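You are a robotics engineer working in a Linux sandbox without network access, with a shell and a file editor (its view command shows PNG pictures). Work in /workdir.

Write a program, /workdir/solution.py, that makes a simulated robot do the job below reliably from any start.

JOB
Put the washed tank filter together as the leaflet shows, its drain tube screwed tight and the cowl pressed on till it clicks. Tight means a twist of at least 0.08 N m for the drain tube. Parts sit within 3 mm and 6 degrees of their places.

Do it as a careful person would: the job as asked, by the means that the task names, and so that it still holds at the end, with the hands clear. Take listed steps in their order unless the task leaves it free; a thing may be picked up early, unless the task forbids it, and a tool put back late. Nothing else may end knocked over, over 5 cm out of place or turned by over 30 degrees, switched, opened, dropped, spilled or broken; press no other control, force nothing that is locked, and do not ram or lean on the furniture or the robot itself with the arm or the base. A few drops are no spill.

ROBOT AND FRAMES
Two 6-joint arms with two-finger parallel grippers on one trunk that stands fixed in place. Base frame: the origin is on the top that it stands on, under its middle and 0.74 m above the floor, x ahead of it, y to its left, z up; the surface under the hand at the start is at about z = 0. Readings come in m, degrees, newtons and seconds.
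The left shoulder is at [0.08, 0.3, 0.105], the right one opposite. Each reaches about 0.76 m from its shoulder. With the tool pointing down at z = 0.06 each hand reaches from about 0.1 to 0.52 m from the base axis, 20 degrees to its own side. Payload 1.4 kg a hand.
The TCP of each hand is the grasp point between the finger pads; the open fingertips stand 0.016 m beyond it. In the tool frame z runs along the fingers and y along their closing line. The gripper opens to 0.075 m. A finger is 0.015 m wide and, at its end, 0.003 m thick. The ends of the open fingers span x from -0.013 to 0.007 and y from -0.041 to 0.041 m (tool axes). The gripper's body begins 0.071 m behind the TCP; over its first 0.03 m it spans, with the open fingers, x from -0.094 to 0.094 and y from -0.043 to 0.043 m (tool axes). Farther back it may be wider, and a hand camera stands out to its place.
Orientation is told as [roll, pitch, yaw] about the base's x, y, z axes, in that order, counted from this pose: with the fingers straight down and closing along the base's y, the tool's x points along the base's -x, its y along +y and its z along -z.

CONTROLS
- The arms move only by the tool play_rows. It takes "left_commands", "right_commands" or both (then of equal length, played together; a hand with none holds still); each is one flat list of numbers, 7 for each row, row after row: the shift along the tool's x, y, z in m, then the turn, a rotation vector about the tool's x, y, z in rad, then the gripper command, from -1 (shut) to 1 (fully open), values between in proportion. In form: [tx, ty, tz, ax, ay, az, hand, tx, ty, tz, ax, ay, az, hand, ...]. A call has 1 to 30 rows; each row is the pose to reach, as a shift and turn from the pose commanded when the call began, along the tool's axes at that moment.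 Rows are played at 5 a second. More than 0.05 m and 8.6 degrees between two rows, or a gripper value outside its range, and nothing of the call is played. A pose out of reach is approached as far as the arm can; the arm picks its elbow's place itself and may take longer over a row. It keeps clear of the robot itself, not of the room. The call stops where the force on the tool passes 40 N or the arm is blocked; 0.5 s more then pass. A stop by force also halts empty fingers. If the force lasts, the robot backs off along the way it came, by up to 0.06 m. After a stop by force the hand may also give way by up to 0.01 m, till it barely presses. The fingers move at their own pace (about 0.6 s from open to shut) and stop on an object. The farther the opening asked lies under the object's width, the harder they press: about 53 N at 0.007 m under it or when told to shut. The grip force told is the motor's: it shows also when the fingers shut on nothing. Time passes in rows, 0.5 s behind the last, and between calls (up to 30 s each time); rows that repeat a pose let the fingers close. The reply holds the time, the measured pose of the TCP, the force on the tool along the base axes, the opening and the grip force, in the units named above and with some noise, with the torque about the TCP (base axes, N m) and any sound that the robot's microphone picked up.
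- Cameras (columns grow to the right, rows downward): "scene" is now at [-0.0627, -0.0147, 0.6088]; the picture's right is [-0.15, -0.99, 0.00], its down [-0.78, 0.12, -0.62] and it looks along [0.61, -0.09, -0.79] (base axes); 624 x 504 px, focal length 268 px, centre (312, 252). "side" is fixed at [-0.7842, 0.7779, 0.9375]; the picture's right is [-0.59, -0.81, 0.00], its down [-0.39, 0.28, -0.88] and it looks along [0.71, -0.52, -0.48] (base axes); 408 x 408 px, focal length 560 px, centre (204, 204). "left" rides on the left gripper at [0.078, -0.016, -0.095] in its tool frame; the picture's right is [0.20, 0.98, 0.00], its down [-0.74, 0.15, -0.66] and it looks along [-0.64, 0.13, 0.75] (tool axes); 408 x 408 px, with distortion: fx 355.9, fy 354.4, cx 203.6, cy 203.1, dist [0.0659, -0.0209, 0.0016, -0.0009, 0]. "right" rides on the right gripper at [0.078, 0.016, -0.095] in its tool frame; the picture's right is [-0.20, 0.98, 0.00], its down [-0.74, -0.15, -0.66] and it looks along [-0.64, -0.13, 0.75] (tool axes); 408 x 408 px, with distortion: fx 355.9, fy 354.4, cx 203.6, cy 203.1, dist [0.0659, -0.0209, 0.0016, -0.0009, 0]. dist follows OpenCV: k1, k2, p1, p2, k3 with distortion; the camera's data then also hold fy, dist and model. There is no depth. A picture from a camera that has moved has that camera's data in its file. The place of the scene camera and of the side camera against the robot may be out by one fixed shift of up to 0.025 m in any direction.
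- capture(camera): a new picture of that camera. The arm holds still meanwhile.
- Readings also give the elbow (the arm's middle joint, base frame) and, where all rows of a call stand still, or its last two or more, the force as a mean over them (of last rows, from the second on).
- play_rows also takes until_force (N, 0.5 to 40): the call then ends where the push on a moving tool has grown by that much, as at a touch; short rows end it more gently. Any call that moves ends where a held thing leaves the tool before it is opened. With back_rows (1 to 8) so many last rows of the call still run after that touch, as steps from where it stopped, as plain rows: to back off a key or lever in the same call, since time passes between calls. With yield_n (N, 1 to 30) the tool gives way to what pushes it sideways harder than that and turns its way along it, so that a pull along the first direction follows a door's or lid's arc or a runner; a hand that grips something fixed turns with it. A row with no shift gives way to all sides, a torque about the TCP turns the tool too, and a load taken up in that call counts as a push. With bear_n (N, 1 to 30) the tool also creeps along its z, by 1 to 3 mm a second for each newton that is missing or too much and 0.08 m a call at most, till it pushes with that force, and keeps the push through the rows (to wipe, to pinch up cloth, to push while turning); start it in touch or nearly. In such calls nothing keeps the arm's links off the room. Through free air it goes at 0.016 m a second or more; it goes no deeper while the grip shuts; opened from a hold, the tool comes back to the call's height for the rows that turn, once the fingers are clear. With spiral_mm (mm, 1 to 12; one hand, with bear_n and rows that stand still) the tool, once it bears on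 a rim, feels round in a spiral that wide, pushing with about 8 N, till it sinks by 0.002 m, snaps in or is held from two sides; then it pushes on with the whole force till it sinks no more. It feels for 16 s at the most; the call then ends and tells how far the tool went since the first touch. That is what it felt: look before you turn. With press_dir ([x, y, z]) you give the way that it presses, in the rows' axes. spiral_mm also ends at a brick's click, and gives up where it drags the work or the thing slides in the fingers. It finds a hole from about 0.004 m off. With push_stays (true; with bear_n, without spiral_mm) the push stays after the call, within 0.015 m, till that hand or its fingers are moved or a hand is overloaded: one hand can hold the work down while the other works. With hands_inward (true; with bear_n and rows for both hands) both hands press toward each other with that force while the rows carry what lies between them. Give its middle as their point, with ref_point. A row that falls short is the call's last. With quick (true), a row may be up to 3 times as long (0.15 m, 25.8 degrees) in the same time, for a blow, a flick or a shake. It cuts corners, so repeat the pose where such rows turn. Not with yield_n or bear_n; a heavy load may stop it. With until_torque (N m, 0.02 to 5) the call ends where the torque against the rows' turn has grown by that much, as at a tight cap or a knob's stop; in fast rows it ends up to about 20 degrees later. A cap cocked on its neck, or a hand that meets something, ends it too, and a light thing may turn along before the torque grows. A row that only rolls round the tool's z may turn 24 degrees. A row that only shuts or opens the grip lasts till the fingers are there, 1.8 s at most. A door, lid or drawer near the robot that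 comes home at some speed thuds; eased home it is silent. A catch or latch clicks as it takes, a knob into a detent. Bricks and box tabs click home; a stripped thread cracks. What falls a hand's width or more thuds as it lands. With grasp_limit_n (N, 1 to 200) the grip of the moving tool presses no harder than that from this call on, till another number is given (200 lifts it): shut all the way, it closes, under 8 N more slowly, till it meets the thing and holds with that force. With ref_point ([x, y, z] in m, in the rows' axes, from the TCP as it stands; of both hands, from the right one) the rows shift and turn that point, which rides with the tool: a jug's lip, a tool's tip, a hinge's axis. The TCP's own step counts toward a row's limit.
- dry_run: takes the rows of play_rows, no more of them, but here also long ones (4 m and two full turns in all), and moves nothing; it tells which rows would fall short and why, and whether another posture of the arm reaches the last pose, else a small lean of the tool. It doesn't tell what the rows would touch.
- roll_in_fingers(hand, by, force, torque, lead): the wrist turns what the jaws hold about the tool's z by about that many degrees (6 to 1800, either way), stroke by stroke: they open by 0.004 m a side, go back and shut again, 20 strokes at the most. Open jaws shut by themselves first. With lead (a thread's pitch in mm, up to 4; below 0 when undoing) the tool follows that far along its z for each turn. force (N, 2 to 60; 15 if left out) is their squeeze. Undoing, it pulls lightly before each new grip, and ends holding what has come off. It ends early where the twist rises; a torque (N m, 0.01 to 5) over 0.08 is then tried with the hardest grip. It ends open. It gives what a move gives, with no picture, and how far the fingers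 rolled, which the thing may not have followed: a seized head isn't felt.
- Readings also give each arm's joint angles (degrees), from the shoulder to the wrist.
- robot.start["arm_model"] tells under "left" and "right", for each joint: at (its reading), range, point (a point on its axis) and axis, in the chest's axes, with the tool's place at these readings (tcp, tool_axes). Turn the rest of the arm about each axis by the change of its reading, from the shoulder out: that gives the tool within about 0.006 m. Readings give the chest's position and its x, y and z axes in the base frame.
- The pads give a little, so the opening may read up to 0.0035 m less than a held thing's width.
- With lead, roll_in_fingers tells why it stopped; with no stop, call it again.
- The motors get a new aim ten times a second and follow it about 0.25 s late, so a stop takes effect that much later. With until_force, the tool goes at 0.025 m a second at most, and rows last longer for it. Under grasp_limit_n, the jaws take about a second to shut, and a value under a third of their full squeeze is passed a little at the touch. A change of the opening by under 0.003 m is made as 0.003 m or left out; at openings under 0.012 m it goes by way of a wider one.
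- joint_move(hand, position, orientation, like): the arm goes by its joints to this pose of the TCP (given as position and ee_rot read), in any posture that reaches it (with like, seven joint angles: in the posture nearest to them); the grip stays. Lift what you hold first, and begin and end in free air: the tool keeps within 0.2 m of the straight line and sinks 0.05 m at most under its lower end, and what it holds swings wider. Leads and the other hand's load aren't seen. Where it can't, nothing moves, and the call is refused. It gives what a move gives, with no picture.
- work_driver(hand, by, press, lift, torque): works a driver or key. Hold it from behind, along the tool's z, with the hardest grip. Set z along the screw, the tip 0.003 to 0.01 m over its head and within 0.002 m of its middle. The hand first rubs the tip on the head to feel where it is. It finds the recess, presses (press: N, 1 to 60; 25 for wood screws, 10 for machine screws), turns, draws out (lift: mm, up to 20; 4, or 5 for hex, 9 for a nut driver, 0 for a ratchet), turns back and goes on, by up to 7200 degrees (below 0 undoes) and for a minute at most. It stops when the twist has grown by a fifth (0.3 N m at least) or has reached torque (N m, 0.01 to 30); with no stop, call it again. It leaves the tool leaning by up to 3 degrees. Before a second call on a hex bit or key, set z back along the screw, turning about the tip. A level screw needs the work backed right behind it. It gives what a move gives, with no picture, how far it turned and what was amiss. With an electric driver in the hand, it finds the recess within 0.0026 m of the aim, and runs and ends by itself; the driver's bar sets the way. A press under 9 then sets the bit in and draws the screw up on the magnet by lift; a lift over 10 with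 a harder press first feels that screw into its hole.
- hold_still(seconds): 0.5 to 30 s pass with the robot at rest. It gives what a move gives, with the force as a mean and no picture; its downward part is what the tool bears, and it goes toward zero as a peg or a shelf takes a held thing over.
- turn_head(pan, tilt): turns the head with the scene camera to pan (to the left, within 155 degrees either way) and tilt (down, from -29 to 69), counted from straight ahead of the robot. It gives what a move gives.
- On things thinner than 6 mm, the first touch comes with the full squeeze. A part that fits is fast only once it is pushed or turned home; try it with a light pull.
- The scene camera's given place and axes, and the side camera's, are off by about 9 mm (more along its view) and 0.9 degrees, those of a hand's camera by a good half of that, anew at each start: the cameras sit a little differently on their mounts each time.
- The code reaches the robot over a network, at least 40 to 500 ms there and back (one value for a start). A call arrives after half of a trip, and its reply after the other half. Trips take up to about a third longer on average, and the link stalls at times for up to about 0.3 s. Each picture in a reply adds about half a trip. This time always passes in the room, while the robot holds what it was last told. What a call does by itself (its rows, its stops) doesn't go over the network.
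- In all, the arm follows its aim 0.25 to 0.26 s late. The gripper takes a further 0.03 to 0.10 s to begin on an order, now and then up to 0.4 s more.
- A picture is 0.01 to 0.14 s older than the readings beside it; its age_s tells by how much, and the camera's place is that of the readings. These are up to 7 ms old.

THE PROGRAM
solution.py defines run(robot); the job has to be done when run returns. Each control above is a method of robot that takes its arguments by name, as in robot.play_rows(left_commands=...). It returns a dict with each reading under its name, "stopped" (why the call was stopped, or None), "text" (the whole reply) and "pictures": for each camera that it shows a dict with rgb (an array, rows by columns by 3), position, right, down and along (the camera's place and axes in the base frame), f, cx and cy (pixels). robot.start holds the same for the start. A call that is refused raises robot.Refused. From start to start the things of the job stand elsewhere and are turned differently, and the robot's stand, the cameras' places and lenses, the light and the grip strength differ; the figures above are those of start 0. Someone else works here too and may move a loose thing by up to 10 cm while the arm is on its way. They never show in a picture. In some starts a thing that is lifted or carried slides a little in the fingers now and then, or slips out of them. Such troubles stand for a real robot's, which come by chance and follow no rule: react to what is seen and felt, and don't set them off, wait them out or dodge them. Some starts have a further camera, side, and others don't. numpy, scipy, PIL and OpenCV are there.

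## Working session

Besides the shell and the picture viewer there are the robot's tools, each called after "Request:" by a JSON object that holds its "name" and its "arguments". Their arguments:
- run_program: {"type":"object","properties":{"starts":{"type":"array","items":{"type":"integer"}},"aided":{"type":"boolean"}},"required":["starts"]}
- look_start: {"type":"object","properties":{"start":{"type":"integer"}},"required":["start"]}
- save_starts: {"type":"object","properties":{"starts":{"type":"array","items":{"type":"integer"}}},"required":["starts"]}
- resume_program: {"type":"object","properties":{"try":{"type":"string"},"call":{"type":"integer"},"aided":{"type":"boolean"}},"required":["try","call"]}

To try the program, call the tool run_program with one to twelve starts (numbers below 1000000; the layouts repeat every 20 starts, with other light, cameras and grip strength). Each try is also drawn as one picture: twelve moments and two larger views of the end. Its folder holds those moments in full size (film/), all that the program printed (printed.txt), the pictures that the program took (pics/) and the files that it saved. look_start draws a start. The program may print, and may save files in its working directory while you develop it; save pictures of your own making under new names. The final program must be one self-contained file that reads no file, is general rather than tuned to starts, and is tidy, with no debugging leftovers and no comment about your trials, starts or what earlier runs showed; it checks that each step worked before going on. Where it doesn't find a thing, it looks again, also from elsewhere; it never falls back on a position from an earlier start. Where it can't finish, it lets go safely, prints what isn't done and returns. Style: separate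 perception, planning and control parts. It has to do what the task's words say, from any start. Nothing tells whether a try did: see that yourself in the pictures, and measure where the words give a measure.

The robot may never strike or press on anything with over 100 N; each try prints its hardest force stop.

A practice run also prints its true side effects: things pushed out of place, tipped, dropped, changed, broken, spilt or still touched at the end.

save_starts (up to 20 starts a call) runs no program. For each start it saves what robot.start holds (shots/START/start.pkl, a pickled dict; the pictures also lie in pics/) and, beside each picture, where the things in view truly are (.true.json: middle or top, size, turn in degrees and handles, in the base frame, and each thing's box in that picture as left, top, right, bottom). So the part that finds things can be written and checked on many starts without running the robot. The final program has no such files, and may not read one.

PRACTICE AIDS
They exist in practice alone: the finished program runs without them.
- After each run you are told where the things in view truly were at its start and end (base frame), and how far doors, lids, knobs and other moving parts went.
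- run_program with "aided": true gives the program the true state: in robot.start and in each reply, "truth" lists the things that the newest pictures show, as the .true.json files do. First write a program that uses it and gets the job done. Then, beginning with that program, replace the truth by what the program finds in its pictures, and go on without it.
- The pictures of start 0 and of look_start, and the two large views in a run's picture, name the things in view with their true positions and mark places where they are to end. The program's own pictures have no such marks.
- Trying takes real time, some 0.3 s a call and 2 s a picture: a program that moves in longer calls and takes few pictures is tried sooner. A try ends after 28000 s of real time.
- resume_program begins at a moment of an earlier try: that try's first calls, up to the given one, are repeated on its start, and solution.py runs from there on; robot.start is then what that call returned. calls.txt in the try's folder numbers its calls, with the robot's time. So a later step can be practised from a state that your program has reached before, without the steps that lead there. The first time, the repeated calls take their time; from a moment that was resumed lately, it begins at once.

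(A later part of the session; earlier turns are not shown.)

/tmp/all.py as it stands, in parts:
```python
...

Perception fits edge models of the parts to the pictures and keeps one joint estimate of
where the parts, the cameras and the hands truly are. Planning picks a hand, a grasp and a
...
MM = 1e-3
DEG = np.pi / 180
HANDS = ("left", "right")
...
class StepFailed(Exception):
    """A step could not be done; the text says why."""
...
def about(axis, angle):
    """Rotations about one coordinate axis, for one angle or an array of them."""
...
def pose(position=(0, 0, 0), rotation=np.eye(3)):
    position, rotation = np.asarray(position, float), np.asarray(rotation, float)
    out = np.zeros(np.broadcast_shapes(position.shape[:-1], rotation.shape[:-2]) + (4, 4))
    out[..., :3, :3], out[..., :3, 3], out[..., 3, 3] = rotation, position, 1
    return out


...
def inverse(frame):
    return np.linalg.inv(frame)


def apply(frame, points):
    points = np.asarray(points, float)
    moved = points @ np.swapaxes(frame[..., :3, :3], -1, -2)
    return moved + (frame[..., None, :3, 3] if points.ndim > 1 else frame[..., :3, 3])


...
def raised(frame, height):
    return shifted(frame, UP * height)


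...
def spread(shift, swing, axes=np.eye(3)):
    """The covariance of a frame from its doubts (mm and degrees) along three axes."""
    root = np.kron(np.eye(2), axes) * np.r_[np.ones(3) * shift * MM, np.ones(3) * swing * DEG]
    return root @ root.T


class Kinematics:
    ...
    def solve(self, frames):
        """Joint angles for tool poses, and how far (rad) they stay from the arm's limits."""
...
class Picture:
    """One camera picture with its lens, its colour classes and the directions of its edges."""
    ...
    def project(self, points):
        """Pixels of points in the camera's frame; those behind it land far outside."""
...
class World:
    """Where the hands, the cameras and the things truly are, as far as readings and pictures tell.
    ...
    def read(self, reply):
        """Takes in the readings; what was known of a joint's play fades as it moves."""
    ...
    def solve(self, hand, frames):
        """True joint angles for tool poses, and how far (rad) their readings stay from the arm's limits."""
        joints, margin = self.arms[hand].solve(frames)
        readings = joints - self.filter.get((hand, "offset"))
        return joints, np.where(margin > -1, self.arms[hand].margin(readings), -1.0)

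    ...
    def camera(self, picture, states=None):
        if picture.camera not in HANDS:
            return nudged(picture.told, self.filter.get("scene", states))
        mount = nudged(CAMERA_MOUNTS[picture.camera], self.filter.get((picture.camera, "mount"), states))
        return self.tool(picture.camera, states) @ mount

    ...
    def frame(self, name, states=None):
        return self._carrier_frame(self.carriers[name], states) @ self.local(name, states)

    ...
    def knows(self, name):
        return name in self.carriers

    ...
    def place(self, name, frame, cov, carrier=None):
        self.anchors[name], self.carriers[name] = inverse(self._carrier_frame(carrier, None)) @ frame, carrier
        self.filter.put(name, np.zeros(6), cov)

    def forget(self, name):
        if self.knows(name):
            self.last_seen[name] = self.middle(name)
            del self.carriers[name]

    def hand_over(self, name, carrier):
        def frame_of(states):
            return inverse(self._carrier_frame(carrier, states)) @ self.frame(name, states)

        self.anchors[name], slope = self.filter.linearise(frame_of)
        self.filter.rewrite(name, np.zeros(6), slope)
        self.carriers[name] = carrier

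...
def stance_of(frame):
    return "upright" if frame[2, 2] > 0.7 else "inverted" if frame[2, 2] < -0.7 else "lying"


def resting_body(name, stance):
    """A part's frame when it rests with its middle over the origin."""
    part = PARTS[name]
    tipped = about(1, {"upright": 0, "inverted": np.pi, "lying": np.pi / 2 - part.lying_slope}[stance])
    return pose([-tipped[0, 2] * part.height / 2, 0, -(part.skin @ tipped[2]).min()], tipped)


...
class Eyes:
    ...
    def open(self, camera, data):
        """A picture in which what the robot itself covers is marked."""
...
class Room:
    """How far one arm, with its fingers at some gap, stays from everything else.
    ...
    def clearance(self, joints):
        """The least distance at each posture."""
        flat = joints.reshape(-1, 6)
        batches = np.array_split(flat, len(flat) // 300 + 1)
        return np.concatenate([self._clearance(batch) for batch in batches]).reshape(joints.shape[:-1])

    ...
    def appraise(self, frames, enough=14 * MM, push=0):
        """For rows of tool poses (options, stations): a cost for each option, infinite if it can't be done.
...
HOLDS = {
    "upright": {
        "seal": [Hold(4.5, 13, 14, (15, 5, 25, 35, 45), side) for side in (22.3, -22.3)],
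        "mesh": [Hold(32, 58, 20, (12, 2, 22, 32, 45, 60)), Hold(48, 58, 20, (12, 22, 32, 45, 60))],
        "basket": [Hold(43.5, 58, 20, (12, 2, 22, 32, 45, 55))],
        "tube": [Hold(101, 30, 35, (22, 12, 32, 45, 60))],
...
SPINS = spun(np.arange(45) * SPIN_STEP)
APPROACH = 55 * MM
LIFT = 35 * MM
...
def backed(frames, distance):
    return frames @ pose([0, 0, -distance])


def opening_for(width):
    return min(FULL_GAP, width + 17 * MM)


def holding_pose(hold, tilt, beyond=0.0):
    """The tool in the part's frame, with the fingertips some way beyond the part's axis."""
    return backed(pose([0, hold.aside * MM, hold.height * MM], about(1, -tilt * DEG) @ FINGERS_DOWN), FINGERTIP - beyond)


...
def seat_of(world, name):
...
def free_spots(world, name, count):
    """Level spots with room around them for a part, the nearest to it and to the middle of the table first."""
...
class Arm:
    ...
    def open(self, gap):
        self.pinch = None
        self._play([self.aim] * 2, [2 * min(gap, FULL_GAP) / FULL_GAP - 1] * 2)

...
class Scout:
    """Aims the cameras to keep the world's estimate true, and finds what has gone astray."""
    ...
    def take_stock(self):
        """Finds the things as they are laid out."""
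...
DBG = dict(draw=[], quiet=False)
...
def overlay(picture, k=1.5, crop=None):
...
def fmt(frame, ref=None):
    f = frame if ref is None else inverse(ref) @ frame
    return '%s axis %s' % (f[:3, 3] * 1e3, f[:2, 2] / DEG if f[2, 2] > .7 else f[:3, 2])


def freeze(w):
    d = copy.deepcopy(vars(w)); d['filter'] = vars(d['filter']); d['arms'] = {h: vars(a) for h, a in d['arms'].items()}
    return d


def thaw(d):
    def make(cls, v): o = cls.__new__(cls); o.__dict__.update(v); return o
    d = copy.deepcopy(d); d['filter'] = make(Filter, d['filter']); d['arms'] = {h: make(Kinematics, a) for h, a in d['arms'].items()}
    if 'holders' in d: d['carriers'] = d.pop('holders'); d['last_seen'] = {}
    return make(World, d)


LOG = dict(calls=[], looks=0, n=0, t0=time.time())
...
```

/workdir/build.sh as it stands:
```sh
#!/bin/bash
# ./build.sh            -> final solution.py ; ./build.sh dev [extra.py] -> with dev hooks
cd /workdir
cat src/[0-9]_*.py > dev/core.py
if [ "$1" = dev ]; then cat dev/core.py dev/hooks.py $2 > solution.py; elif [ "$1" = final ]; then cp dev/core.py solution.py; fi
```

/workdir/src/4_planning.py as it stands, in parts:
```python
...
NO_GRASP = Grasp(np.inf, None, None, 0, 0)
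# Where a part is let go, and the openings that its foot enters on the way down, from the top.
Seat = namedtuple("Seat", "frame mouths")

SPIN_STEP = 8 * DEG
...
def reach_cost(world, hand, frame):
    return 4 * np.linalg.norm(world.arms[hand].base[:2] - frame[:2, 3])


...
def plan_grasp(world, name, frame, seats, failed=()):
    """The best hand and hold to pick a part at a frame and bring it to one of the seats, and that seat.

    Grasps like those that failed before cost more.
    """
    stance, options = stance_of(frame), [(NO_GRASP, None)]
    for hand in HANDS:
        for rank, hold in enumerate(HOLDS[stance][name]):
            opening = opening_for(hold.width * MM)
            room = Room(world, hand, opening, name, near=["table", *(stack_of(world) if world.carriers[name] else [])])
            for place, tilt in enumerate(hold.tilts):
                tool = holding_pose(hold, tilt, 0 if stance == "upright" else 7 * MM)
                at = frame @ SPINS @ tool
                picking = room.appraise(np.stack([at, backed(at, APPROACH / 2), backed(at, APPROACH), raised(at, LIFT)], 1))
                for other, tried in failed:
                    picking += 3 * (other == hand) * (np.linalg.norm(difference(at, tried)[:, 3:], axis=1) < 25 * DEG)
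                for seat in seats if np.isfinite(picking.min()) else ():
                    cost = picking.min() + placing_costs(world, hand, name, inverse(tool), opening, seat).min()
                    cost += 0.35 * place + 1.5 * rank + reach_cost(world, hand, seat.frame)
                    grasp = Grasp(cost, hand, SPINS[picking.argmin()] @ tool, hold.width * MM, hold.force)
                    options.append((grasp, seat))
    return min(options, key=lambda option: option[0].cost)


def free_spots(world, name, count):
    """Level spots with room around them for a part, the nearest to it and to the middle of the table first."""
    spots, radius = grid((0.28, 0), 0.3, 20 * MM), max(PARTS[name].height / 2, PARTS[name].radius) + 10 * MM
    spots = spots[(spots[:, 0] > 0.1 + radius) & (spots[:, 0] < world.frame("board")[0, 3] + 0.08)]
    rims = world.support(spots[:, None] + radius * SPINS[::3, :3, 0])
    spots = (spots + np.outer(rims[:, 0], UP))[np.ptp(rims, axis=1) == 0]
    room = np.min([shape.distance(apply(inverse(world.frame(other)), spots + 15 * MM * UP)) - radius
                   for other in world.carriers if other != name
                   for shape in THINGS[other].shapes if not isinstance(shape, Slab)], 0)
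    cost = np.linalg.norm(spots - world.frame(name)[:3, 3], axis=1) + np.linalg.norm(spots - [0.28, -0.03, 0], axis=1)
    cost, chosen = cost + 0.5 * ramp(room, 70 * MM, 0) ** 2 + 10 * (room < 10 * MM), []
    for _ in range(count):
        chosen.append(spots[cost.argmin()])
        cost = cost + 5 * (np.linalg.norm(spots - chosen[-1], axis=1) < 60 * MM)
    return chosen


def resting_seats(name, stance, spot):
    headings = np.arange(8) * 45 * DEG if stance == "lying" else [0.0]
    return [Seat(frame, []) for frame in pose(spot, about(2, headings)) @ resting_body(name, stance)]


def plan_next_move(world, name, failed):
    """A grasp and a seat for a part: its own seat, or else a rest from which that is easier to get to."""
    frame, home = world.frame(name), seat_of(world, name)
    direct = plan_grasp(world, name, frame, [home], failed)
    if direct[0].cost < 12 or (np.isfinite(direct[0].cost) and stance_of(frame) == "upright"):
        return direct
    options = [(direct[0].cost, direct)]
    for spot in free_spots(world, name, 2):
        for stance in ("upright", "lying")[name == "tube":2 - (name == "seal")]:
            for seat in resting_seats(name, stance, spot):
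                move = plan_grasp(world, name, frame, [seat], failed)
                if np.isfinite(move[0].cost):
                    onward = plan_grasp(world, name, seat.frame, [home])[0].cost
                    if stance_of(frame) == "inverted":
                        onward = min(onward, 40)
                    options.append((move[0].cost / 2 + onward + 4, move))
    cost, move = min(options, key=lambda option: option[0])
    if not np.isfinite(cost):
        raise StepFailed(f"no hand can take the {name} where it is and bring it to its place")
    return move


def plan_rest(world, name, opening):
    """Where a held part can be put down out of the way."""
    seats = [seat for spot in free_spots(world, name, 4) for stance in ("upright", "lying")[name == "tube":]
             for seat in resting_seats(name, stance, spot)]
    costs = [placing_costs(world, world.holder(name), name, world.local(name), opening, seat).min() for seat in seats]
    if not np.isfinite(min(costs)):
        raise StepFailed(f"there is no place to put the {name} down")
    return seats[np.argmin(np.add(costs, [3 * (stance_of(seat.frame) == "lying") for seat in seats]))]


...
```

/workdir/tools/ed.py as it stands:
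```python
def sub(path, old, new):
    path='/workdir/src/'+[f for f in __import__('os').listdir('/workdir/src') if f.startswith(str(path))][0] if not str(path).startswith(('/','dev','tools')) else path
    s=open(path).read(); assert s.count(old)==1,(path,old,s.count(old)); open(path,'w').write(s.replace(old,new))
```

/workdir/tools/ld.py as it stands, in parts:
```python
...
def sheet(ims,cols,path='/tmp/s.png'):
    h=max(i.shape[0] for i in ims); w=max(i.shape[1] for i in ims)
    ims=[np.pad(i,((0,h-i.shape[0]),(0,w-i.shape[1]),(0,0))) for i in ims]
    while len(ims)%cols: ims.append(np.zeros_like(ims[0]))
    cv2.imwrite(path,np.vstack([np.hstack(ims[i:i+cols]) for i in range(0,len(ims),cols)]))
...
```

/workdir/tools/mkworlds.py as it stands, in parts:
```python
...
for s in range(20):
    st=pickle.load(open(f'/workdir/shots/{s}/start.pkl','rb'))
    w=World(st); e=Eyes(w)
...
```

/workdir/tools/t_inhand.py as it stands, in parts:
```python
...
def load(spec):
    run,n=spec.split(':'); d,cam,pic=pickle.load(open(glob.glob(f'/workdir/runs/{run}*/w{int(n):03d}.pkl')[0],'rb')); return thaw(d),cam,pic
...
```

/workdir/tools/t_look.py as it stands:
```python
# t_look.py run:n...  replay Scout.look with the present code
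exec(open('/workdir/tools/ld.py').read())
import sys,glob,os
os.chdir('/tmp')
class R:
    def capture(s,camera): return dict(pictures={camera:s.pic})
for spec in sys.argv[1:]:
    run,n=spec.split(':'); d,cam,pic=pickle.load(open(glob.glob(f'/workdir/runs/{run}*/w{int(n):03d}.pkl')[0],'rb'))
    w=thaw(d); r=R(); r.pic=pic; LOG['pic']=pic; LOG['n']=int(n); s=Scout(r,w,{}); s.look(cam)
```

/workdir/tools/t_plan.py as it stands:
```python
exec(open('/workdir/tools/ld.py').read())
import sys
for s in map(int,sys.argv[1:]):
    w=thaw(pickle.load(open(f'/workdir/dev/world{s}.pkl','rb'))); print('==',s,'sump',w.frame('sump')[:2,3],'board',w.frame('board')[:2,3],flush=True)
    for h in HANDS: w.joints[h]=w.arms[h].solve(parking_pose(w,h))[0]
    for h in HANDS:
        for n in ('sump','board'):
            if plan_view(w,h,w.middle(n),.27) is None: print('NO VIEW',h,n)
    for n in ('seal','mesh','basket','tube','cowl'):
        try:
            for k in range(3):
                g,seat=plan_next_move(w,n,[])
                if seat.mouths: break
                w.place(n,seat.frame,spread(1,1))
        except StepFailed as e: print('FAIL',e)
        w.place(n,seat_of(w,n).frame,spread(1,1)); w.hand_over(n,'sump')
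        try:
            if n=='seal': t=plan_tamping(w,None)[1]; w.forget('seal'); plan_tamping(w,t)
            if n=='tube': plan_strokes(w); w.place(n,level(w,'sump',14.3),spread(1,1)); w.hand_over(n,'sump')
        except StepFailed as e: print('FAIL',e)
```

View /tmp/s.png

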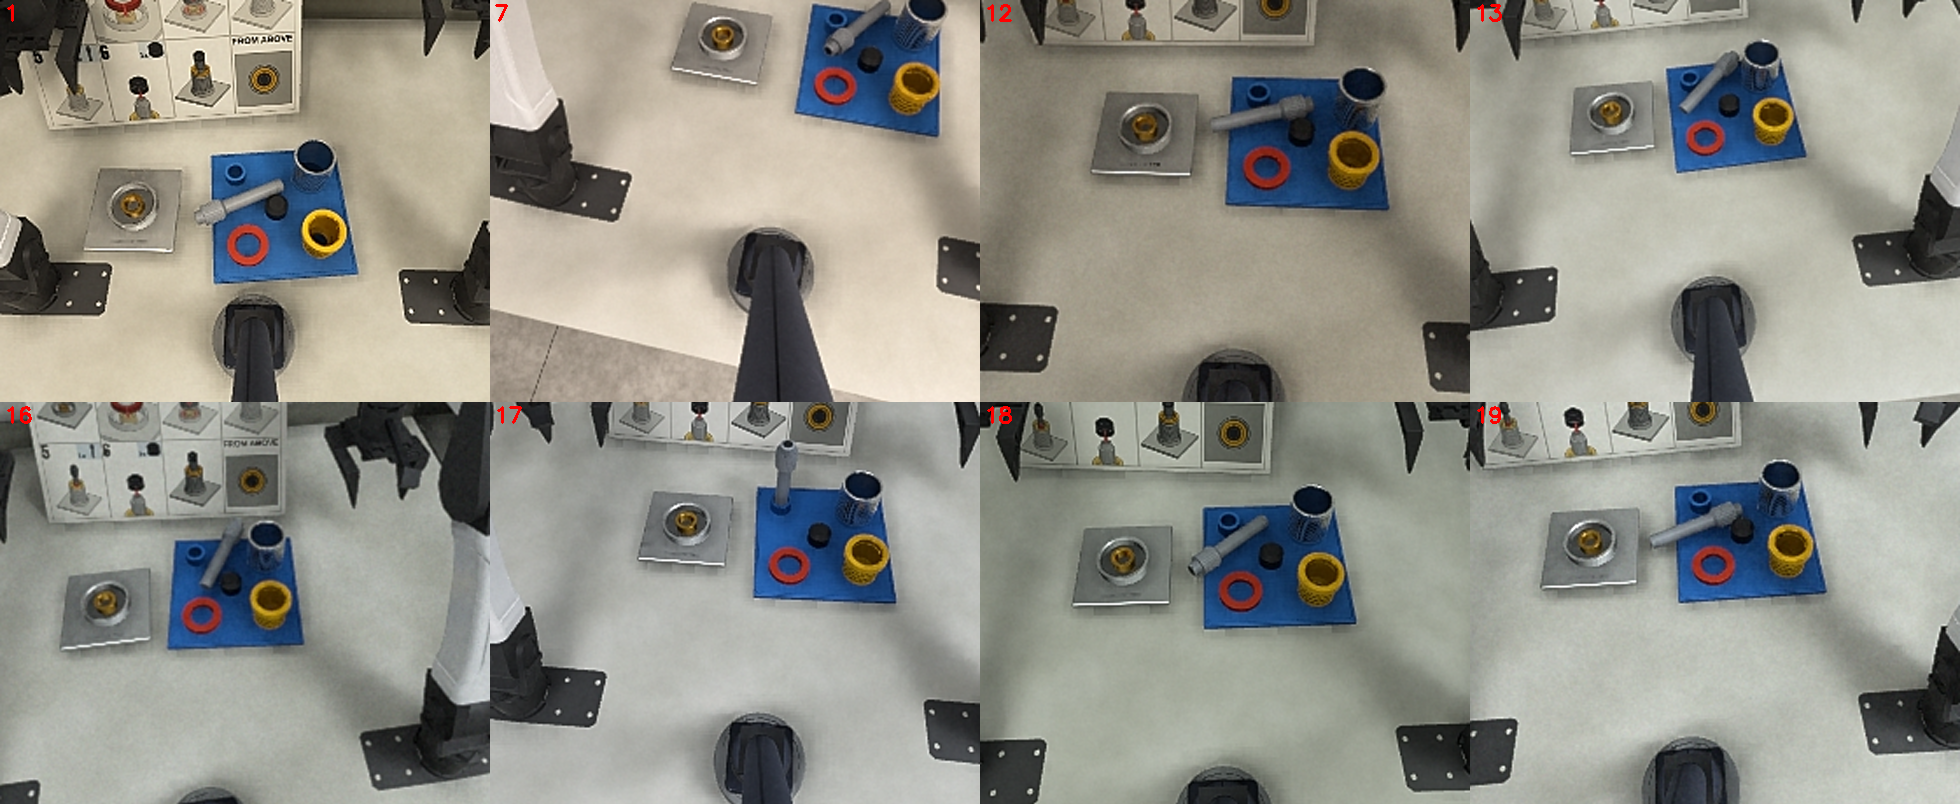

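```bash
cd /workdir && cat > tools/t_scene.py <<'EOF'
exec(open('/workdir/tools/ld.py').read())
import sys
ims=[]; DBG['quiet']=True
class R:
    def capture(s,camera): return dict(pictures={camera:s.start['pictures'][camera]})
    def turn_head(s,**k): pass
os.chdir('/tmp')
for s in map(int,sys.argv[1:]):
    st=pickle.load(open(f'/workdir/shots/{s}/start.pkl','rb')); w=World(st); r=R(); r.start=st; LOG['pic']=None; sc=Scout(r,w,{}); sc.park=lambda *a:None; t=time.time()
    sc.take_stock(); p=sc.picture
    if s<20: pickle.dump(freeze(w),open(f'/workdir/dev/world{s}.pkl','wb'))
    c=p.project(apply(inverse(w.camera(p)),w.frame('board')[:3,3]+[0.02,.08,0])) if w.knows('board') else np.array([300,250])
    im,tx=overlay(p,1.8,(c[0]-105,c[1]-70,c[0]+105,c[1]+90)); ims.append(im); print(s,re.sub(r'\* | s0| n\d+','',tx),fmt(w.frame('tube'),w.frame('board')) if w.knows('tube') else None,'%.1fs'%(time.time()-t),flush=True)
sheet(ims,5)
EOF
python3 tools/t_scene.py 12 17 19 7 | grep -v look; cat > /tmp/t.py <<'EOF'
exec(open('/workdir/tools/ld.py').read())
import sys
w=thaw(pickle.load(open(f'/workdir/dev/world{sys.argv[1]}.pkl','rb')))
for n in ('seal','mesh','basket'): w.place(n,seat_of(w,n).frame,spread(1,1)); w.hand_over(n,'sump')
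w.forget('seal'); f=w.frame('tube'); print(fmt(f), fmt(w.frame('cowl')))
for hand in HANDS:
  for hold in HOLDS['lying']['tube']:
    room=Room(w,hand,opening_for(hold.width*MM),'tube',near=['table'])
    out=[]
    for tilt in hold.tilts:
        at=f@SPINS@holding_pose(hold,tilt,7*MM); st=np.stack([at, backed(at, APPROACH / 2), backed(at, APPROACH), raised(at, LIFT)], 1)
        j,m=w.solve(hand,st); ok=m.min(1)>4*DEG
        out.append('%d:%s'%(tilt,'%.1f/%.1f'%(room.clearance(j[ok]).min(1).max()*1e3,room.appraise(st).min()) if ok.any() else '-'))
    print(hand,hold.height,*out)
print(np.array(free_spots(w,'tube',4)))
EOF
python3 /tmp/t.py 12
```

```text
12 boardq0.75 | sumpq0.68 | sealq0.92 | basketq0.82 | cowlq0.78 | meshq0.45 | tubeq0.68 [  8.62 124.61  17.62] axis [ 0.25 -0.97  0.05] 6.3s
17 boardq0.76 | sumpq0.64 | sealq0.95 | basketq0.84 | cowlq0.86 | meshq0.54 | tubeq0.63 [57.52 61.78  8.  ] axis [-0.02 -0.04] 4.6s
19 boardq0.78 | sumpq0.69 | sealq0.94 | basketq0.83 | cowlq0.70 | meshq0.48 | tubeq0.66 [ -9.23 135.98  18.45] axis [ 0.31 -0.95  0.07] 6.6s
7 boardq0.79 | sumpq0.64 | sealq0.94 | basketq0.83 | cowlq0.85 | meshq0.53 | tubeq0.71 [110.79 -12.1   17.63] axis [-0.82  0.57  0.08] 6.7s
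[316.83  53.3   17.61] axis [ 0.26 -0.97  0.05] [309.81 -66.46   8.  ] axis [-0.03  0.01]
left 110 60:- 70:- 50:- 80:- 90:-6.3/inf 100:-5.8/inf 110:-6.0/inf
left 78 90:-5.5/inf 75:- 105:-5.8/inf
left 55 90:-1.7/inf 75:-28.4/inf 105:-4.4/inf
left 30 90:7.0/2.1 75:-17.3/inf 105:-4.7/inf
right 110 60:-5.9/inf 70:-6.2/inf 50:-6.0/inf 80:-6.2/inf 90:-6.1/inf 100:-86.9/inf 110:-
right 78 90:-40.4/inf 75:-5.3/inf 105:-
right 55 90:-92.5/inf 75:-4.3/inf 105:-
right 30 90:-93.5/inf 75:-38.7/inf 105:-
[[ 0.3  -0.26  0.  ]
 [ 0.24 -0.26  0.  ]
 [ 0.18 -0.24  0.  ]
 [ 0.36 -0.26  0.  ]]
```

```bash
cd /workdir && cat > /tmp/e.py <<'EOF'
exec(open('/workdir/tools/ed.py').read())
s=open('/workdir/src/4_planning.py').read()
a=s.index('def plan_next_move'); b=s.index('def plan_rest')
s=s[:a]+'''def plan_next_move(world, name, failed):
    """A grasp and a seat for a part: its own seat, or else a rest from which that is easier to get to."""
    frame, home = world.frame(name), seat_of(world, name)
    move = plan_grasp(world, name, frame, [home], failed)
    for rank, spot in enumerate(free_spots(world, name, 8)):
        if move[0].cost < (np.inf if stance_of(frame) == "upright" else 12 + 2 * rank):
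            break
        rests = []
        for rest in resting_seats(name, spot):
            onward = plan_grasp(world, name, rest.frame, [home])[0].cost
            onward = min(onward, 40) if stance_of(frame) == "inverted" else onward
            rests += [rest._replace(onward=onward + 2)] if np.isfinite(onward) else []
        move = min(move, plan_grasp(world, name, frame, rests, failed), key=lambda option: option[0].cost)
    if not np.isfinite(move[0].cost):
        raise StepFailed(f"no hand can take the {name} where it is and bring it to its place")
    return move


'''+s[b:]
open('/workdir/src/4_planning.py','w').write(s)
sub(4, '''def resting_seats(name, stance, spot):
    headings = np.arange(8) * 45 * DEG if stance == "lying" else [0.0]
    return [Seat(frame, []) for frame in pose(spot, about(2, headings)) @ resting_body(name, stance)]
''', '''def resting_seats(name, spot):
    """The ways to leave a part on a spot; the tube doesn't stand safely and the seal doesn't stay on its edge."""
    upright = [] if name == "tube" else [pose(spot)]
    lying = [] if name == "seal" else pose(spot, about(2, np.arange(8) * 45 * DEG)) @ resting_body(name, "lying")
    return [Seat(frame, []) for frame in (*upright, *lying)]
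''')
sub(4, '''    seats = [seat for spot in free_spots(world, name, 4) for stance in ("upright", "lying")[name == "tube":]
             for seat in resting_seats(name, stance, spot)]
''', '''    seats = [seat for spot in free_spots(world, name, 8) for seat in resting_seats(name, spot)]
''')
sub(4, '''# Where a part is let go, and the openings that its foot enters on the way down, from the top.
Seat = namedtuple("Seat", "frame mouths")
''', '''# Where a part is let go, the openings that its foot enters on the way down, from the top, and the cost of going on.
Seat = namedtuple("Seat", "frame mouths onward", defaults=[0])
''')
sub(4, "cost += 0.35 * place + 1.5 * rank + reach_cost(world, hand, seat.frame)", "cost += 0.35 * place + 1.5 * rank + reach_cost(world, hand, seat.frame) + seat.onward")
sub(4, "(np.linalg.norm(spots - chosen[-1], axis=1) < 60 * MM)", "(np.linalg.norm(spots - chosen[-1], axis=1) < radius + 30 * MM)")
sub(4, "    for hand in HANDS:\n        for rank, hold in enumerate(HOLDS[stance][name]):", "    for hand in HANDS if seats else ():\n        for rank, hold in enumerate(HOLDS[stance][name]):")
EOF
python3 /tmp/e.py && ./build.sh dev && python3 tools/t_plan.py 12 19 7 | grep "tube\|=="; python3 /tmp/t.py 19
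```

```text
== 12 sump [0.31 0.14] board [ 0.31 -0.07]
GRASP tube lying left cost 13.3 tilt 90 h 30 q [-48.  34.  82.  63.   3.  28.] REST [110.86 260.    10.17] axis [1.   0.   0.05] 7.5s
GRASP tube lying left cost 1.6 tilt 70 h 108 q [ -4.   8. 125.  63.   9.  -1.] home 0.4s
== 19 sump [0.33 0.14] board [ 0.34 -0.08]
GRASP tube lying left cost 9.2 tilt 90 h 55 q [-50.  36.  77.  60.  -4.  22.] REST [131.11 108.89  10.17] axis [ 0.71 -0.71  0.05] 3.9s
GRASP tube lying left cost 3.0 tilt 80 h 109 q [-55.  26.  97.  62.   9.  -8.] home 0.5s
== 7 sump [0.35 0.14] board [ 0.36 -0.08]
GRASP tube lying right cost 8.6 tilt 50 h 106 q [ 59.  25. 111.  28.  36. -86.] home 0.3s
[330.07  57.69  18.46] axis [ 0.31 -0.95  0.07] [339.96 -73.54   8.  ] axis [-0.01  0.01]
left 110 60:- 70:- 50:- 80:- 90:-7.7/inf 100:-3.3/inf 110:-2.0/inf
left 78 90:3.7/4.4 75:- 105:3.8/4.3
left 55 90:11.4/0.4 75:- 105:9.6/0.9
left 30 90:12.4/0.2 75:-5.1/inf 105:10.2/0.7
right 110 60:-2.9/inf 70:-2.3/inf 50:-2.5/inf 80:-2.6/inf 90:-3.8/inf 100:-40.1/inf 110:-87.9/inf
right 78 90:2.4/8.4 75:1.1/inf 105:-92.1/inf
right 55 90:-34.1/inf 75:6.9/4.1 105:-
right 30 90:-49.2/inf 75:13.9/3.0 105:-
[[ 0.18  0.06  0.  ]
 [ 0.18  0.18  0.  ]
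 [ 0.18 -0.22  0.  ]
 [ 0.3  -0.26  0.  ]]
```

```bash
cd /workdir && cat > /tmp/t2.py <<'EOF'
exec(open('/workdir/tools/ld.py').read())
ims=[]
for s in (1,12):
    st=pickle.load(open(f'/workdir/shots/{s}/start.pkl','rb')); d=st['pictures']['scene']; p=Picture('scene',d)
    xs=np.arange(.7,-.15,-.001); ys=np.arange(.5,-.5,-.001); P=np.stack([*np.meshgrid(xs,ys,indexing='ij'),np.zeros((len(xs),len(ys)))],-1)
    px=p.project(apply(inverse(p.told),P.reshape(-1,3))).reshape(len(xs),len(ys),2)
    im=cv2.remap(np.ascontiguousarray(d['rgb'][:,:,::-1]),px.astype(np.float32),None,cv2.INTER_CUBIC)
    for x in np.arange(-.1,.7,.1): r=int((.7-x)*1000); im[r,::4]=(0,0,255); cv2.putText(im,'%.1f'%x,(2,r-2),0,.45,(0,0,255),1)
    for y in np.arange(-.4,.5,.1): c=int((.5-y)*1000); im[::4,c]=(0,0,255); cv2.putText(im,'%.1f'%y,(c+2,14),0,.45,(0,0,255),1)
    ims.append(im)
sheet(ims,2)
EOF
python3 /tmp/t2.py
```

```text
(no output)
```

View /tmp/s.png

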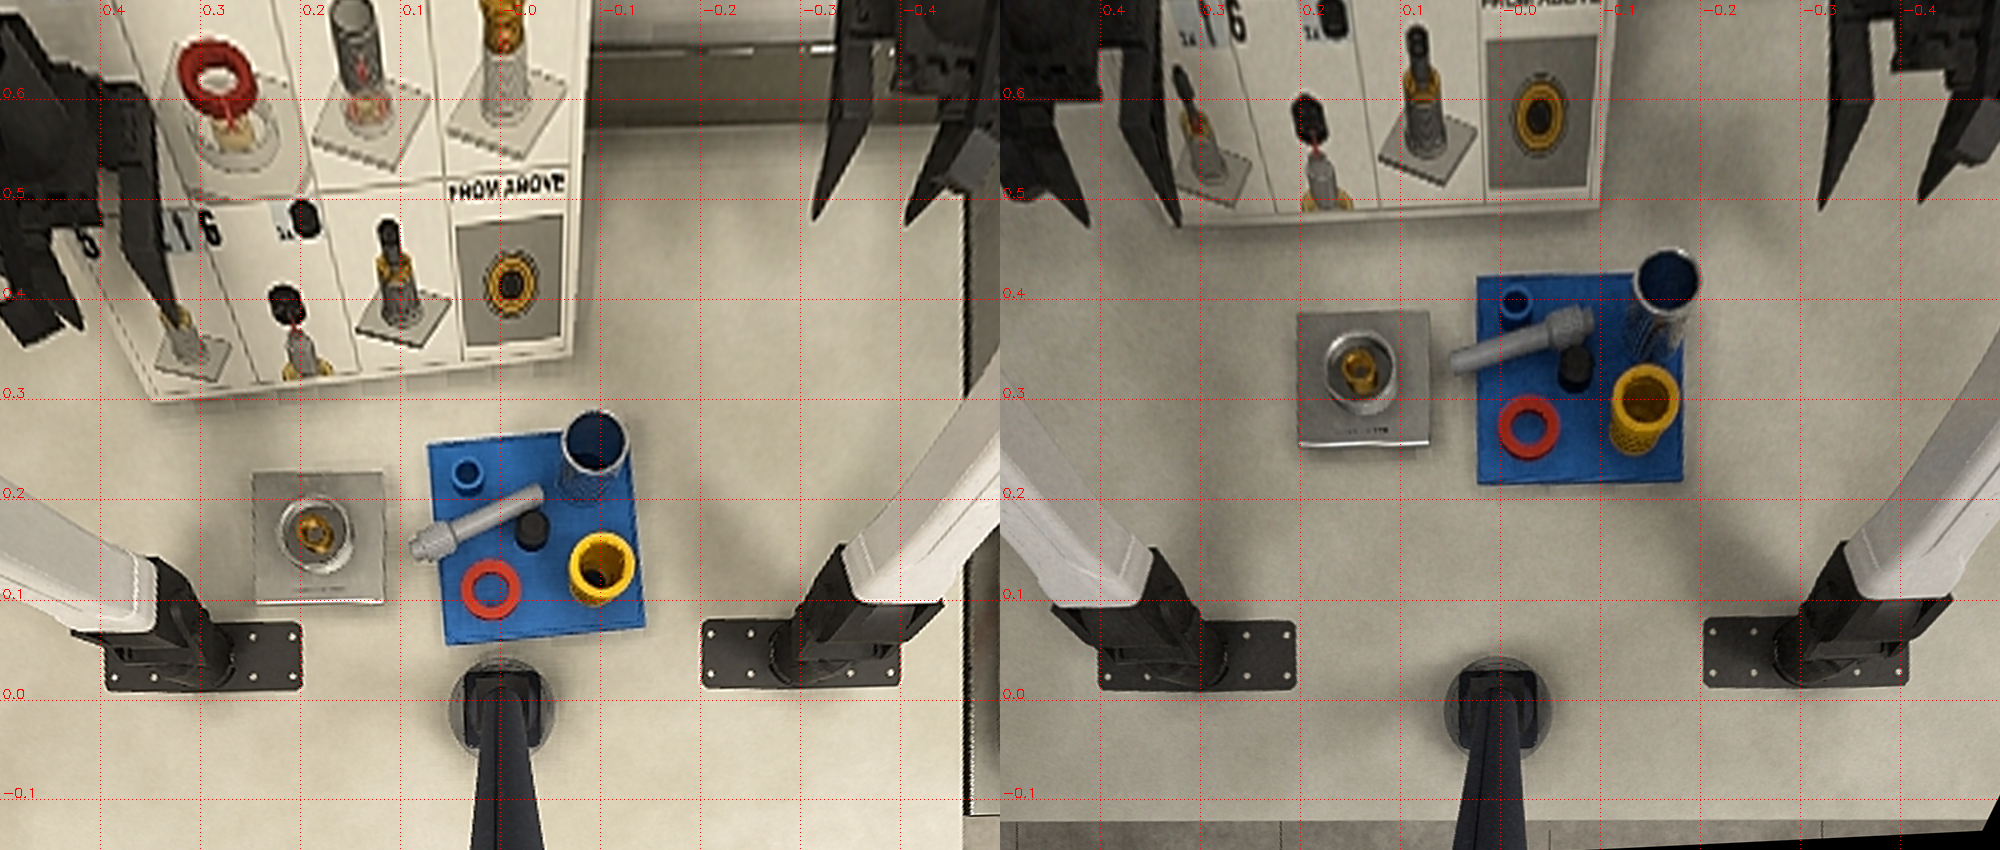

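```bash
cd /workdir && ./build.sh dev
```

```text
(no output)
```

Request:
{"name": "run_program", "arguments": {"starts": [12,7,19,14]}}

```text
start 12: the program ran to its end; ended at 527 s after 324 calls; force stops 0; side effects: none; picture: runs/024_start12/film.png
truly, at the start (base frame, m): 
truly, at the end (base frame, m): 
 2.17  0.2  22.51] axis [-0.43 -0.   -0.9 ]
       tube on sump [-0.31  0.29 14.18] axis [0.27 0.01] 
  #314 left settle(1) at [317.67 132.4  176.25] miss [-0.22 -0.16  0.19 -0.08  0.19  0.22] F [-1.1, 1.0, -1.9] Tz -0.01 gap 33.1 31.5
  #315 left move(1) at [319.12 132.75 165.57] miss [ 1.22  0.19  1.02 -0.14 -0.32 -0.09] F [-5.1, 2.6, -5.1] Tz -0.05 gap 33.1 31.9
  #316 look left corr [-0.07 -0.46  0.19]: basket q0.86 n170 s1 | board q0.85 n90 s1 | cowl q0.71 n98 s0 | tube q0.72 n68 s1
       basket on sump [-0.64  0.09 52.15] axis [0.19 0.34] 
       cowl on sump [  1.14   0.13 144.52] axis [-0.02  0.17] in hand [ 2.59  0.08 22.21] axis [-0.44  0.   -0.9 ]
       tube on sump [-0.37  0.32 14.27] axis [0.29 0.  ] 
  #317 left move(1) at [319.   131.97 163.48] miss [ 0.82 -0.43  0.97 -0.13 -0.36 -0.1 ] F [0.1, -0.3, 0.5] Tz -0.01 gap 33.1 31.6
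   #318 play_rows {} -> STOP None | HEARD snap
     pressed: tip [  0.07  -0.36 143.98] F [-0.76, 0.75, 19.04] [-0.8, 1.2, 19.0] T [-0.04, 0.08, -0.03] lag [ 0.08  4.08  4.35  4.68  0.11 -0.04]
     pressed: tip [  1.06  -0.78 146.92] F None [-1.8, 1.1, 0.1] T [-0.13, 0.04, -0.02] lag [-0.11  0.29  0.24  0.08 -0.1   0.05]
  #319 left press(2) at [319.08 131.39 161.96] miss [ 0.9  -1.01 -0.56 -0.31 -0.14 -0.03] F [-1.8, 1.1, 0.1] Tz -0.02 gap 33.1 32.3
  #320 look left corr [0.25 0.46 0.21]: basket q0.85 n178 s0 | board q0.84 n91 s0 | cowl q0.84 n96 s0 | tube q0.69 n56 s0 | mesh q0.66 n17 s0 | sump q0.44 n14 s1
       basket on sump [-0.65  0.09 52.13] axis [0.19 0.34] 
       cowl on sump [  1.55  -0.3  140.93] axis [ 0.67 -0.15] in hand [ 2.52  0.14 22.26] axis [-0.45 -0.   -0.89]
       mesh on sump [ 0.6  -0.15 22.09] axis [ 0.03 -0.02] 
       tube on sump [-0.41  0.31 14.31] axis [0.29 0.02] 
  #321 left open(1) at [319.33 131.84 162.16]  F [-1.1, 0.5, 0.1] Tz 0.0 gap 50.0 0.0
  #322 left move(1) at [299.1  145.87 210.95] miss [ 0.23  1.08 -0.6  -0.02 -0.21  0.03] F [-1.2, -0.8, 1.9] Tz 0.01 gap 50.0 0.0
  #323 look left corr [-0.08 -0.56 -0.16]: basket q0.84 n96 s3 | board q0.86 n82 s1 | cowl q0.85 n114 s0 | tube q0.78 n42 s1
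       basket on sump [-0.65  0.11 52.12] axis [0.2  0.34] 
       cowl on sump [  1.5    0.01 140.51] axis [0.52 0.14] 
       tube on sump [-0.42  0.31 14.33] axis [0.29 0.05] 
== #323 leave   (721s)
  #324 left travel(1) at [256.33 340.13 191.5 ] miss [ 0.8  -1.55  1.5   0.05 -0.07 -0.25] F [0.1, -1.7, 0.4] Tz -0.01 gap 50.0 0.0
The tank filter is together.
== end #324 looks 105  723s

start 7: the program ran to its end; ended at 522 s after 340 calls; force stops 0; side effects: none; picture: runs/024_start7/film.png
truly, at the start (base frame, m): 
truly, at the end (base frame, m): 
0.22] F [-1.4, -0.2, -0.4] Tz 0.0 gap 32.9 31.7
  #331 left move(1) at [326.59 126.36 165.62] miss [ 1.32 -1.31  0.32 -0.14 -0.37  0.02] F [-1.9, 1.1, -1.8] Tz -0.02 gap 32.9 31.7
  #332 look left corr [ 0.39  0.6  -0.16]: basket q0.85 n172 s4 | board q0.87 n90 s2 | cowl q0.80 n90 s0 | tube q0.72 n65 s1 | mesh q0.74 n47 s0 | sump q0.43 n17 s1
       basket on sump [-1.07  0.15 51.72] axis [-0.12 -0.11] 
       cowl on sump [  1.25   0.1  143.61] axis [-0.14  0.14] in hand [ 1.32  0.2  23.17] axis [-0.42  0.   -0.91]
       mesh on sump [-1.38 -0.61 22.74] axis [0.15 0.53] 
       tube on sump [-0.29  0.02 14.37] axis [0.03 0.28] 
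  #333 left move(1) at [326.69 126.65 163.67] miss [ 1.11 -0.83  0.43 -0.13 -0.15 -0.12] F [2.2, -1.0, 0.9] Tz -0.01 gap 32.9 31.9
   #334 play_rows {} -> STOP None | HEARD snap
     pressed: tip [ -0.     1.3  144.21] F [-1.4, 0.74, 18.04] [-1.8, 1.3, 18.3] T [-0.11, -0.06, 0.04] lag [-0.13  3.9   4.12  3.87  0.24 -0.07]
     pressed: tip [  0.44   0.42 146.78] F None [-3.8, 1.9, -2.6] T [-0.26, -0.19, -0.01] lag [-0.02  0.25  0.22  0.04 -0.2  -0.02]
  #335 left press(2) at [327.63 126.66 162.1 ] miss [ 2.05 -0.81 -1.14 -0.26 -0.19  0.04] F [-3.8, 1.9, -2.6] Tz -0.01 gap 32.9 31.9
  #336 look left corr [-0.13  0.04 -0.01]: basket q0.86 n182 s0 | board q0.88 n90 s1 | cowl q0.88 n90 s0 | tube q0.73 n58 s0 | mesh q0.75 n54 s0 | sump q0.58 n18 s1
       basket on sump [-1.08  0.13 51.72] axis [-0.11 -0.09] 
       cowl on sump [  1.79  -0.23 140.27] axis [ 0.58 -0.06] in hand [ 1.27  0.25 23.18] axis [-0.43  0.   -0.9 ]
       mesh on sump [-1.38 -0.6  22.75] axis [0.15 0.53] 
       tube on sump [-0.31  0.01 14.44] axis [0.01 0.3 ] 
  #337 left open(1) at [327.51 126.91 161.91]  F [0.1, -0.1, 1.4] Tz -0.02 gap 49.9 0.0
  #338 left move(1) at [307.35 138.44 212.25] miss [-0.2  -0.9   0.63 -0.11 -0.17 -0.11] F [2.8, -2.1, 3.4] Tz -0.01 gap 49.9 0.0
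  #339 look left corr [-0.08 -0.29 -0.22]: basket q0.84 n113 s0 | board q0.90 n83 s2 | cowl q0.89 n106 s0 | tube q0.77 n46 s1 | mesh q0.78 n15 s0
       basket on sump [-1.08  0.13 51.71] axis [-0.11 -0.08] 
       cowl on sump [  1.48  -0.01 139.99] axis [0.3  0.38] 
       mesh on sump [-1.38 -0.61 22.74] axis [0.14 0.53] 
       tube on sump [-0.33  0.02 14.46] axis [0.   0.31] 
== #339 leave   (772s)
  #340 left travel(1) at [255.75 340.07 190.08] miss [ 0.02 -1.52  0.08  0.18 -0.09 -0.21] F [0.2, 1.7, -0.9] Tz -0.07 gap 49.9 0.0
The tank filter is together.
== end #340 looks 102  774s

start 19: the program ran to its end; ended at 599 s after 359 calls; force stops 0; side effects: none; picture: runs/024_start19/film.png
truly, at the start (base frame, m): 
truly, at the end (base frame, m): 
mp [-0.38  0.58 13.44] axis [0.24 0.19] 
  #349 left settle(1) at [336.76 125.71 175.68] miss [ 0.18 -0.02  0.07  0.02 -0.13 -0.01] F [-1.7, 0.6, -0.5] Tz 0.04 gap 32.8 33.6
  #350 left move(1) at [337.39 124.93 166.31] miss [ 0.8  -0.8   2.2  -0.3  -0.49 -0.05] F [-0.7, 0.2, -0.5] Tz 0.0 gap 32.8 33.8
  #351 look left corr [ 0.3   0.37 -0.03]: basket q0.87 n161 s3 | board q0.86 n89 s1 | cowl q0.78 n105 s0 | tube q0.78 n71 s1 | mesh q0.82 n18 s0
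       basket on sump [-0.52  0.28 51.24] axis [0.27 0.25] 
       cowl on sump [  1.18   0.63 144.76] axis [-0.37  0.3 ] in hand [ 2.8   0.16 22.31] axis [-0.43  0.   -0.9 ]
       mesh on sump [-0.55  1.09 21.98] axis [ 0.36 -0.18] 
       tube on sump [-0.4   0.56 13.48] axis [0.25 0.21] 
  #352 left move(1) at [338.11 125.28 162.94] miss [ 1.3  -0.31  0.88 -0.16 -0.33  0.07] F [3.5, -2.1, 2.9] Tz 0.0 gap 32.8 34.8
   #353 play_rows {} -> STOP None | HEARD snap
     pressed: tip [  2.03   0.88 143.86] F [-0.77, 0.54, 19.84] [-1.6, 0.2, 20.0] T [-0.16, -0.18, 0.04] lag [-0.    3.86  4.12  3.11  0.53 -0.09]
     pressed: tip [  1.79   0.7  146.5 ] F None [-3.9, 1.9, -4.8] T [-0.08, -0.08, 0.05] lag [-0.27  0.66 -0.25  0.31 -0.57  0.02]
  #354 left press(2) at [338.35 125.57 161.65] miss [ 1.55 -0.02 -0.41 -0.48 -0.37  0.14] F [-3.9, 1.9, -4.8] Tz 0.05 gap 32.8 34.1
  #355 look left corr [-0.22 -0.34 -0.09]: basket q0.87 n178 s0 | board q0.84 n90 s0 | cowl q0.87 n105 s0 | tube q0.76 n52 s0 | mesh q0.67 n23 s1
       basket on sump [-0.52  0.27 51.24] axis [0.27 0.26] 
       cowl on sump [  1.52   0.54 140.06] axis [0.56 0.07] in hand [ 2.88  0.18 22.26] axis [-0.44  0.   -0.9 ]
       mesh on sump [-0.56  1.11 22.01] axis [ 0.36 -0.18] 
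       tube on sump [-0.41  0.54 13.52] axis [0.25 0.23] 
  #356 left open(1) at [338.52 125.62 159.48]  F [-0.1, -0.1, -0.6] Tz 0.03 gap 49.8 0.0
  #357 left move(1) at [321.18 138.74 209.25] miss [ 2.75  0.86  0.05 -0.1  -0.23  0.09] F [-4.2, 1.4, -2.8] Tz 0.05 gap 49.8 0.0
  #358 look left corr [ 0.27 -0.56  0.1 ]: basket q0.90 n74 s1 | board q0.86 n79 s1 | cowl q0.90 n125 s0 | tube q0.80 n35 s0
       basket on sump [-0.53  0.28 51.23] axis [0.27 0.26] 
       cowl on sump [  1.19   0.68 139.68] axis [0.45 0.46] 
       tube on sump [-0.42  0.55 13.54] axis [0.25 0.24] 
== #358 leave   (841s)
  #359 left travel(1) at [255.3  340.18 190.9 ] miss [-0.33 -1.21  0.9  -0.17 -0.02  0.49] F [1.6, 1.5, 1.3] Tz -0.02 gap 49.8 0.0
The tank filter is together.
== end #359 looks 110  844s

start 14: the program ran to its end; ended at 490 s after 291 calls; force stops 0; side effects: none; picture: runs/024_start14/film.png
truly, at the start (base frame, m): 
truly, at the end (base frame, m): 
 0.28] 
       cowl on sump [ -9.01  -0.68 155.67] axis [ 0.06 -0.15] in hand [ 2.88  0.11 22.54] axis [-0.44 -0.   -0.9 ]
       tube on sump [-9.54 -0.87 14.45] axis [0.04 0.04] 
  #281 left settle(1) at [267.98 216.71 175.45] miss [-0.31 -0.31 -0.53 -0.09  0.01 -0.15] F [-3.2, -2.0, -2.7] Tz 0.08 gap 33.0 29.8
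  #282 left move(1) at [268.66 217.25 163.94] miss [ 0.37  0.23 -0.55 -0.27 -0.2   0.16] F [-1.0, -0.4, -0.6] Tz 0.03 gap 33.0 29.2
  #283 look left corr [ 0.36 -0.2   1.18]: basket q0.84 n173 s3 | board q0.82 n50 s1 | cowl q0.82 n98 s0 | tube q0.75 n65 s0
       basket on sump [-10.04  -0.26  52.21] axis [0.12 0.27] 
       cowl on sump [ -8.93  -0.76 144.21] axis [-0.25  0.38] in hand [ 3.17  0.08 22.36] axis [-0.44 -0.   -0.9 ]
       tube on sump [-10.41  -0.7   14.52] axis [0.09 0.03] 
  #284 left move(1) at [268.92 216.81 162.63] miss [ 1.07 -0.24  0.15 -0.22 -0.27  0.22] F [-0.7, -1.6, 0.3] Tz 0.07 gap 33.0 29.9
   #285 play_rows {} -> STOP None | HEARD snap
     pressed: tip [ -8.47  -2.3  144.32] F [0.34, 0.08, 18.83] [0.4, -0.1, 18.5] T [-0.15, -0.05, -0.01] lag [ 0.04  2.39  4.14  4.1   0.55 -0.06]
     pressed: tip [ -8.4   -1.51 147.04] F None [-3.3, 0.4, -0.6] T [-0.16, -0.22, 0.02] lag [-0.2   0.74 -0.04  0.1   0.01 -0.  ]
  #286 left press(2) at [269.3  216.4  161.37] miss [ 1.45 -0.66 -1.11 -0.34 -0.33  0.14] F [-3.3, 0.4, -0.6] Tz 0.02 gap 33.0 29.6
  #287 look left corr [0.05 0.09 0.38]: basket q0.85 n177 s1 | board q0.80 n49 s0 | cowl q0.92 n98 s0 | tube q0.74 n61 s0
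       basket on sump [-10.09  -0.4   52.13] axis [0.09 0.24] 
       cowl on sump [ -8.43  -1.25 140.78] axis [ 0.25 -0.06] in hand [ 3.07  0.15 22.47] axis [-0.45 -0.01 -0.89]
       tube on sump [-10.54  -0.87  14.59] axis [0.08 0.04] 
  #288 left open(1) at [269.23 216.37 161.52]  F [-0.8, 0.6, -0.2] Tz -0.03 gap 49.9 0.0
  #289 left move(1) at [244.96 224.41 209.82] miss [-0.88  0.32 -0.87 -0.04 -0.01 -0.04] F [0.9, 0.1, -0.4] Tz 0.0 gap 49.9 0.0
  #290 look left corr [ 1.08 -0.32  1.37]: basket q0.91 n82 s3 | board q0.79 n57 s1 | cowl q0.90 n114 s0 | tube q0.71 n43 s1
       basket on sump [-10.43  -0.22  52.08] axis [0.09 0.23] 
       cowl on sump [ -9.19  -0.96 140.13] axis [0.03 0.2 ] 
       tube on sump [-10.94  -0.7   14.62] axis [0.05 0.05] 
== #290 leave   (672s)
  #291 left travel(1) at [255.73 339.16 189.6 ] miss [-0.   -2.52 -0.4  -0.1   0.14 -0.68] F [-2.3, -1.0, -4.2] Tz -0.09 gap 49.9 0.1
The tank filter is together.
== end #291 looks 93  673s
```

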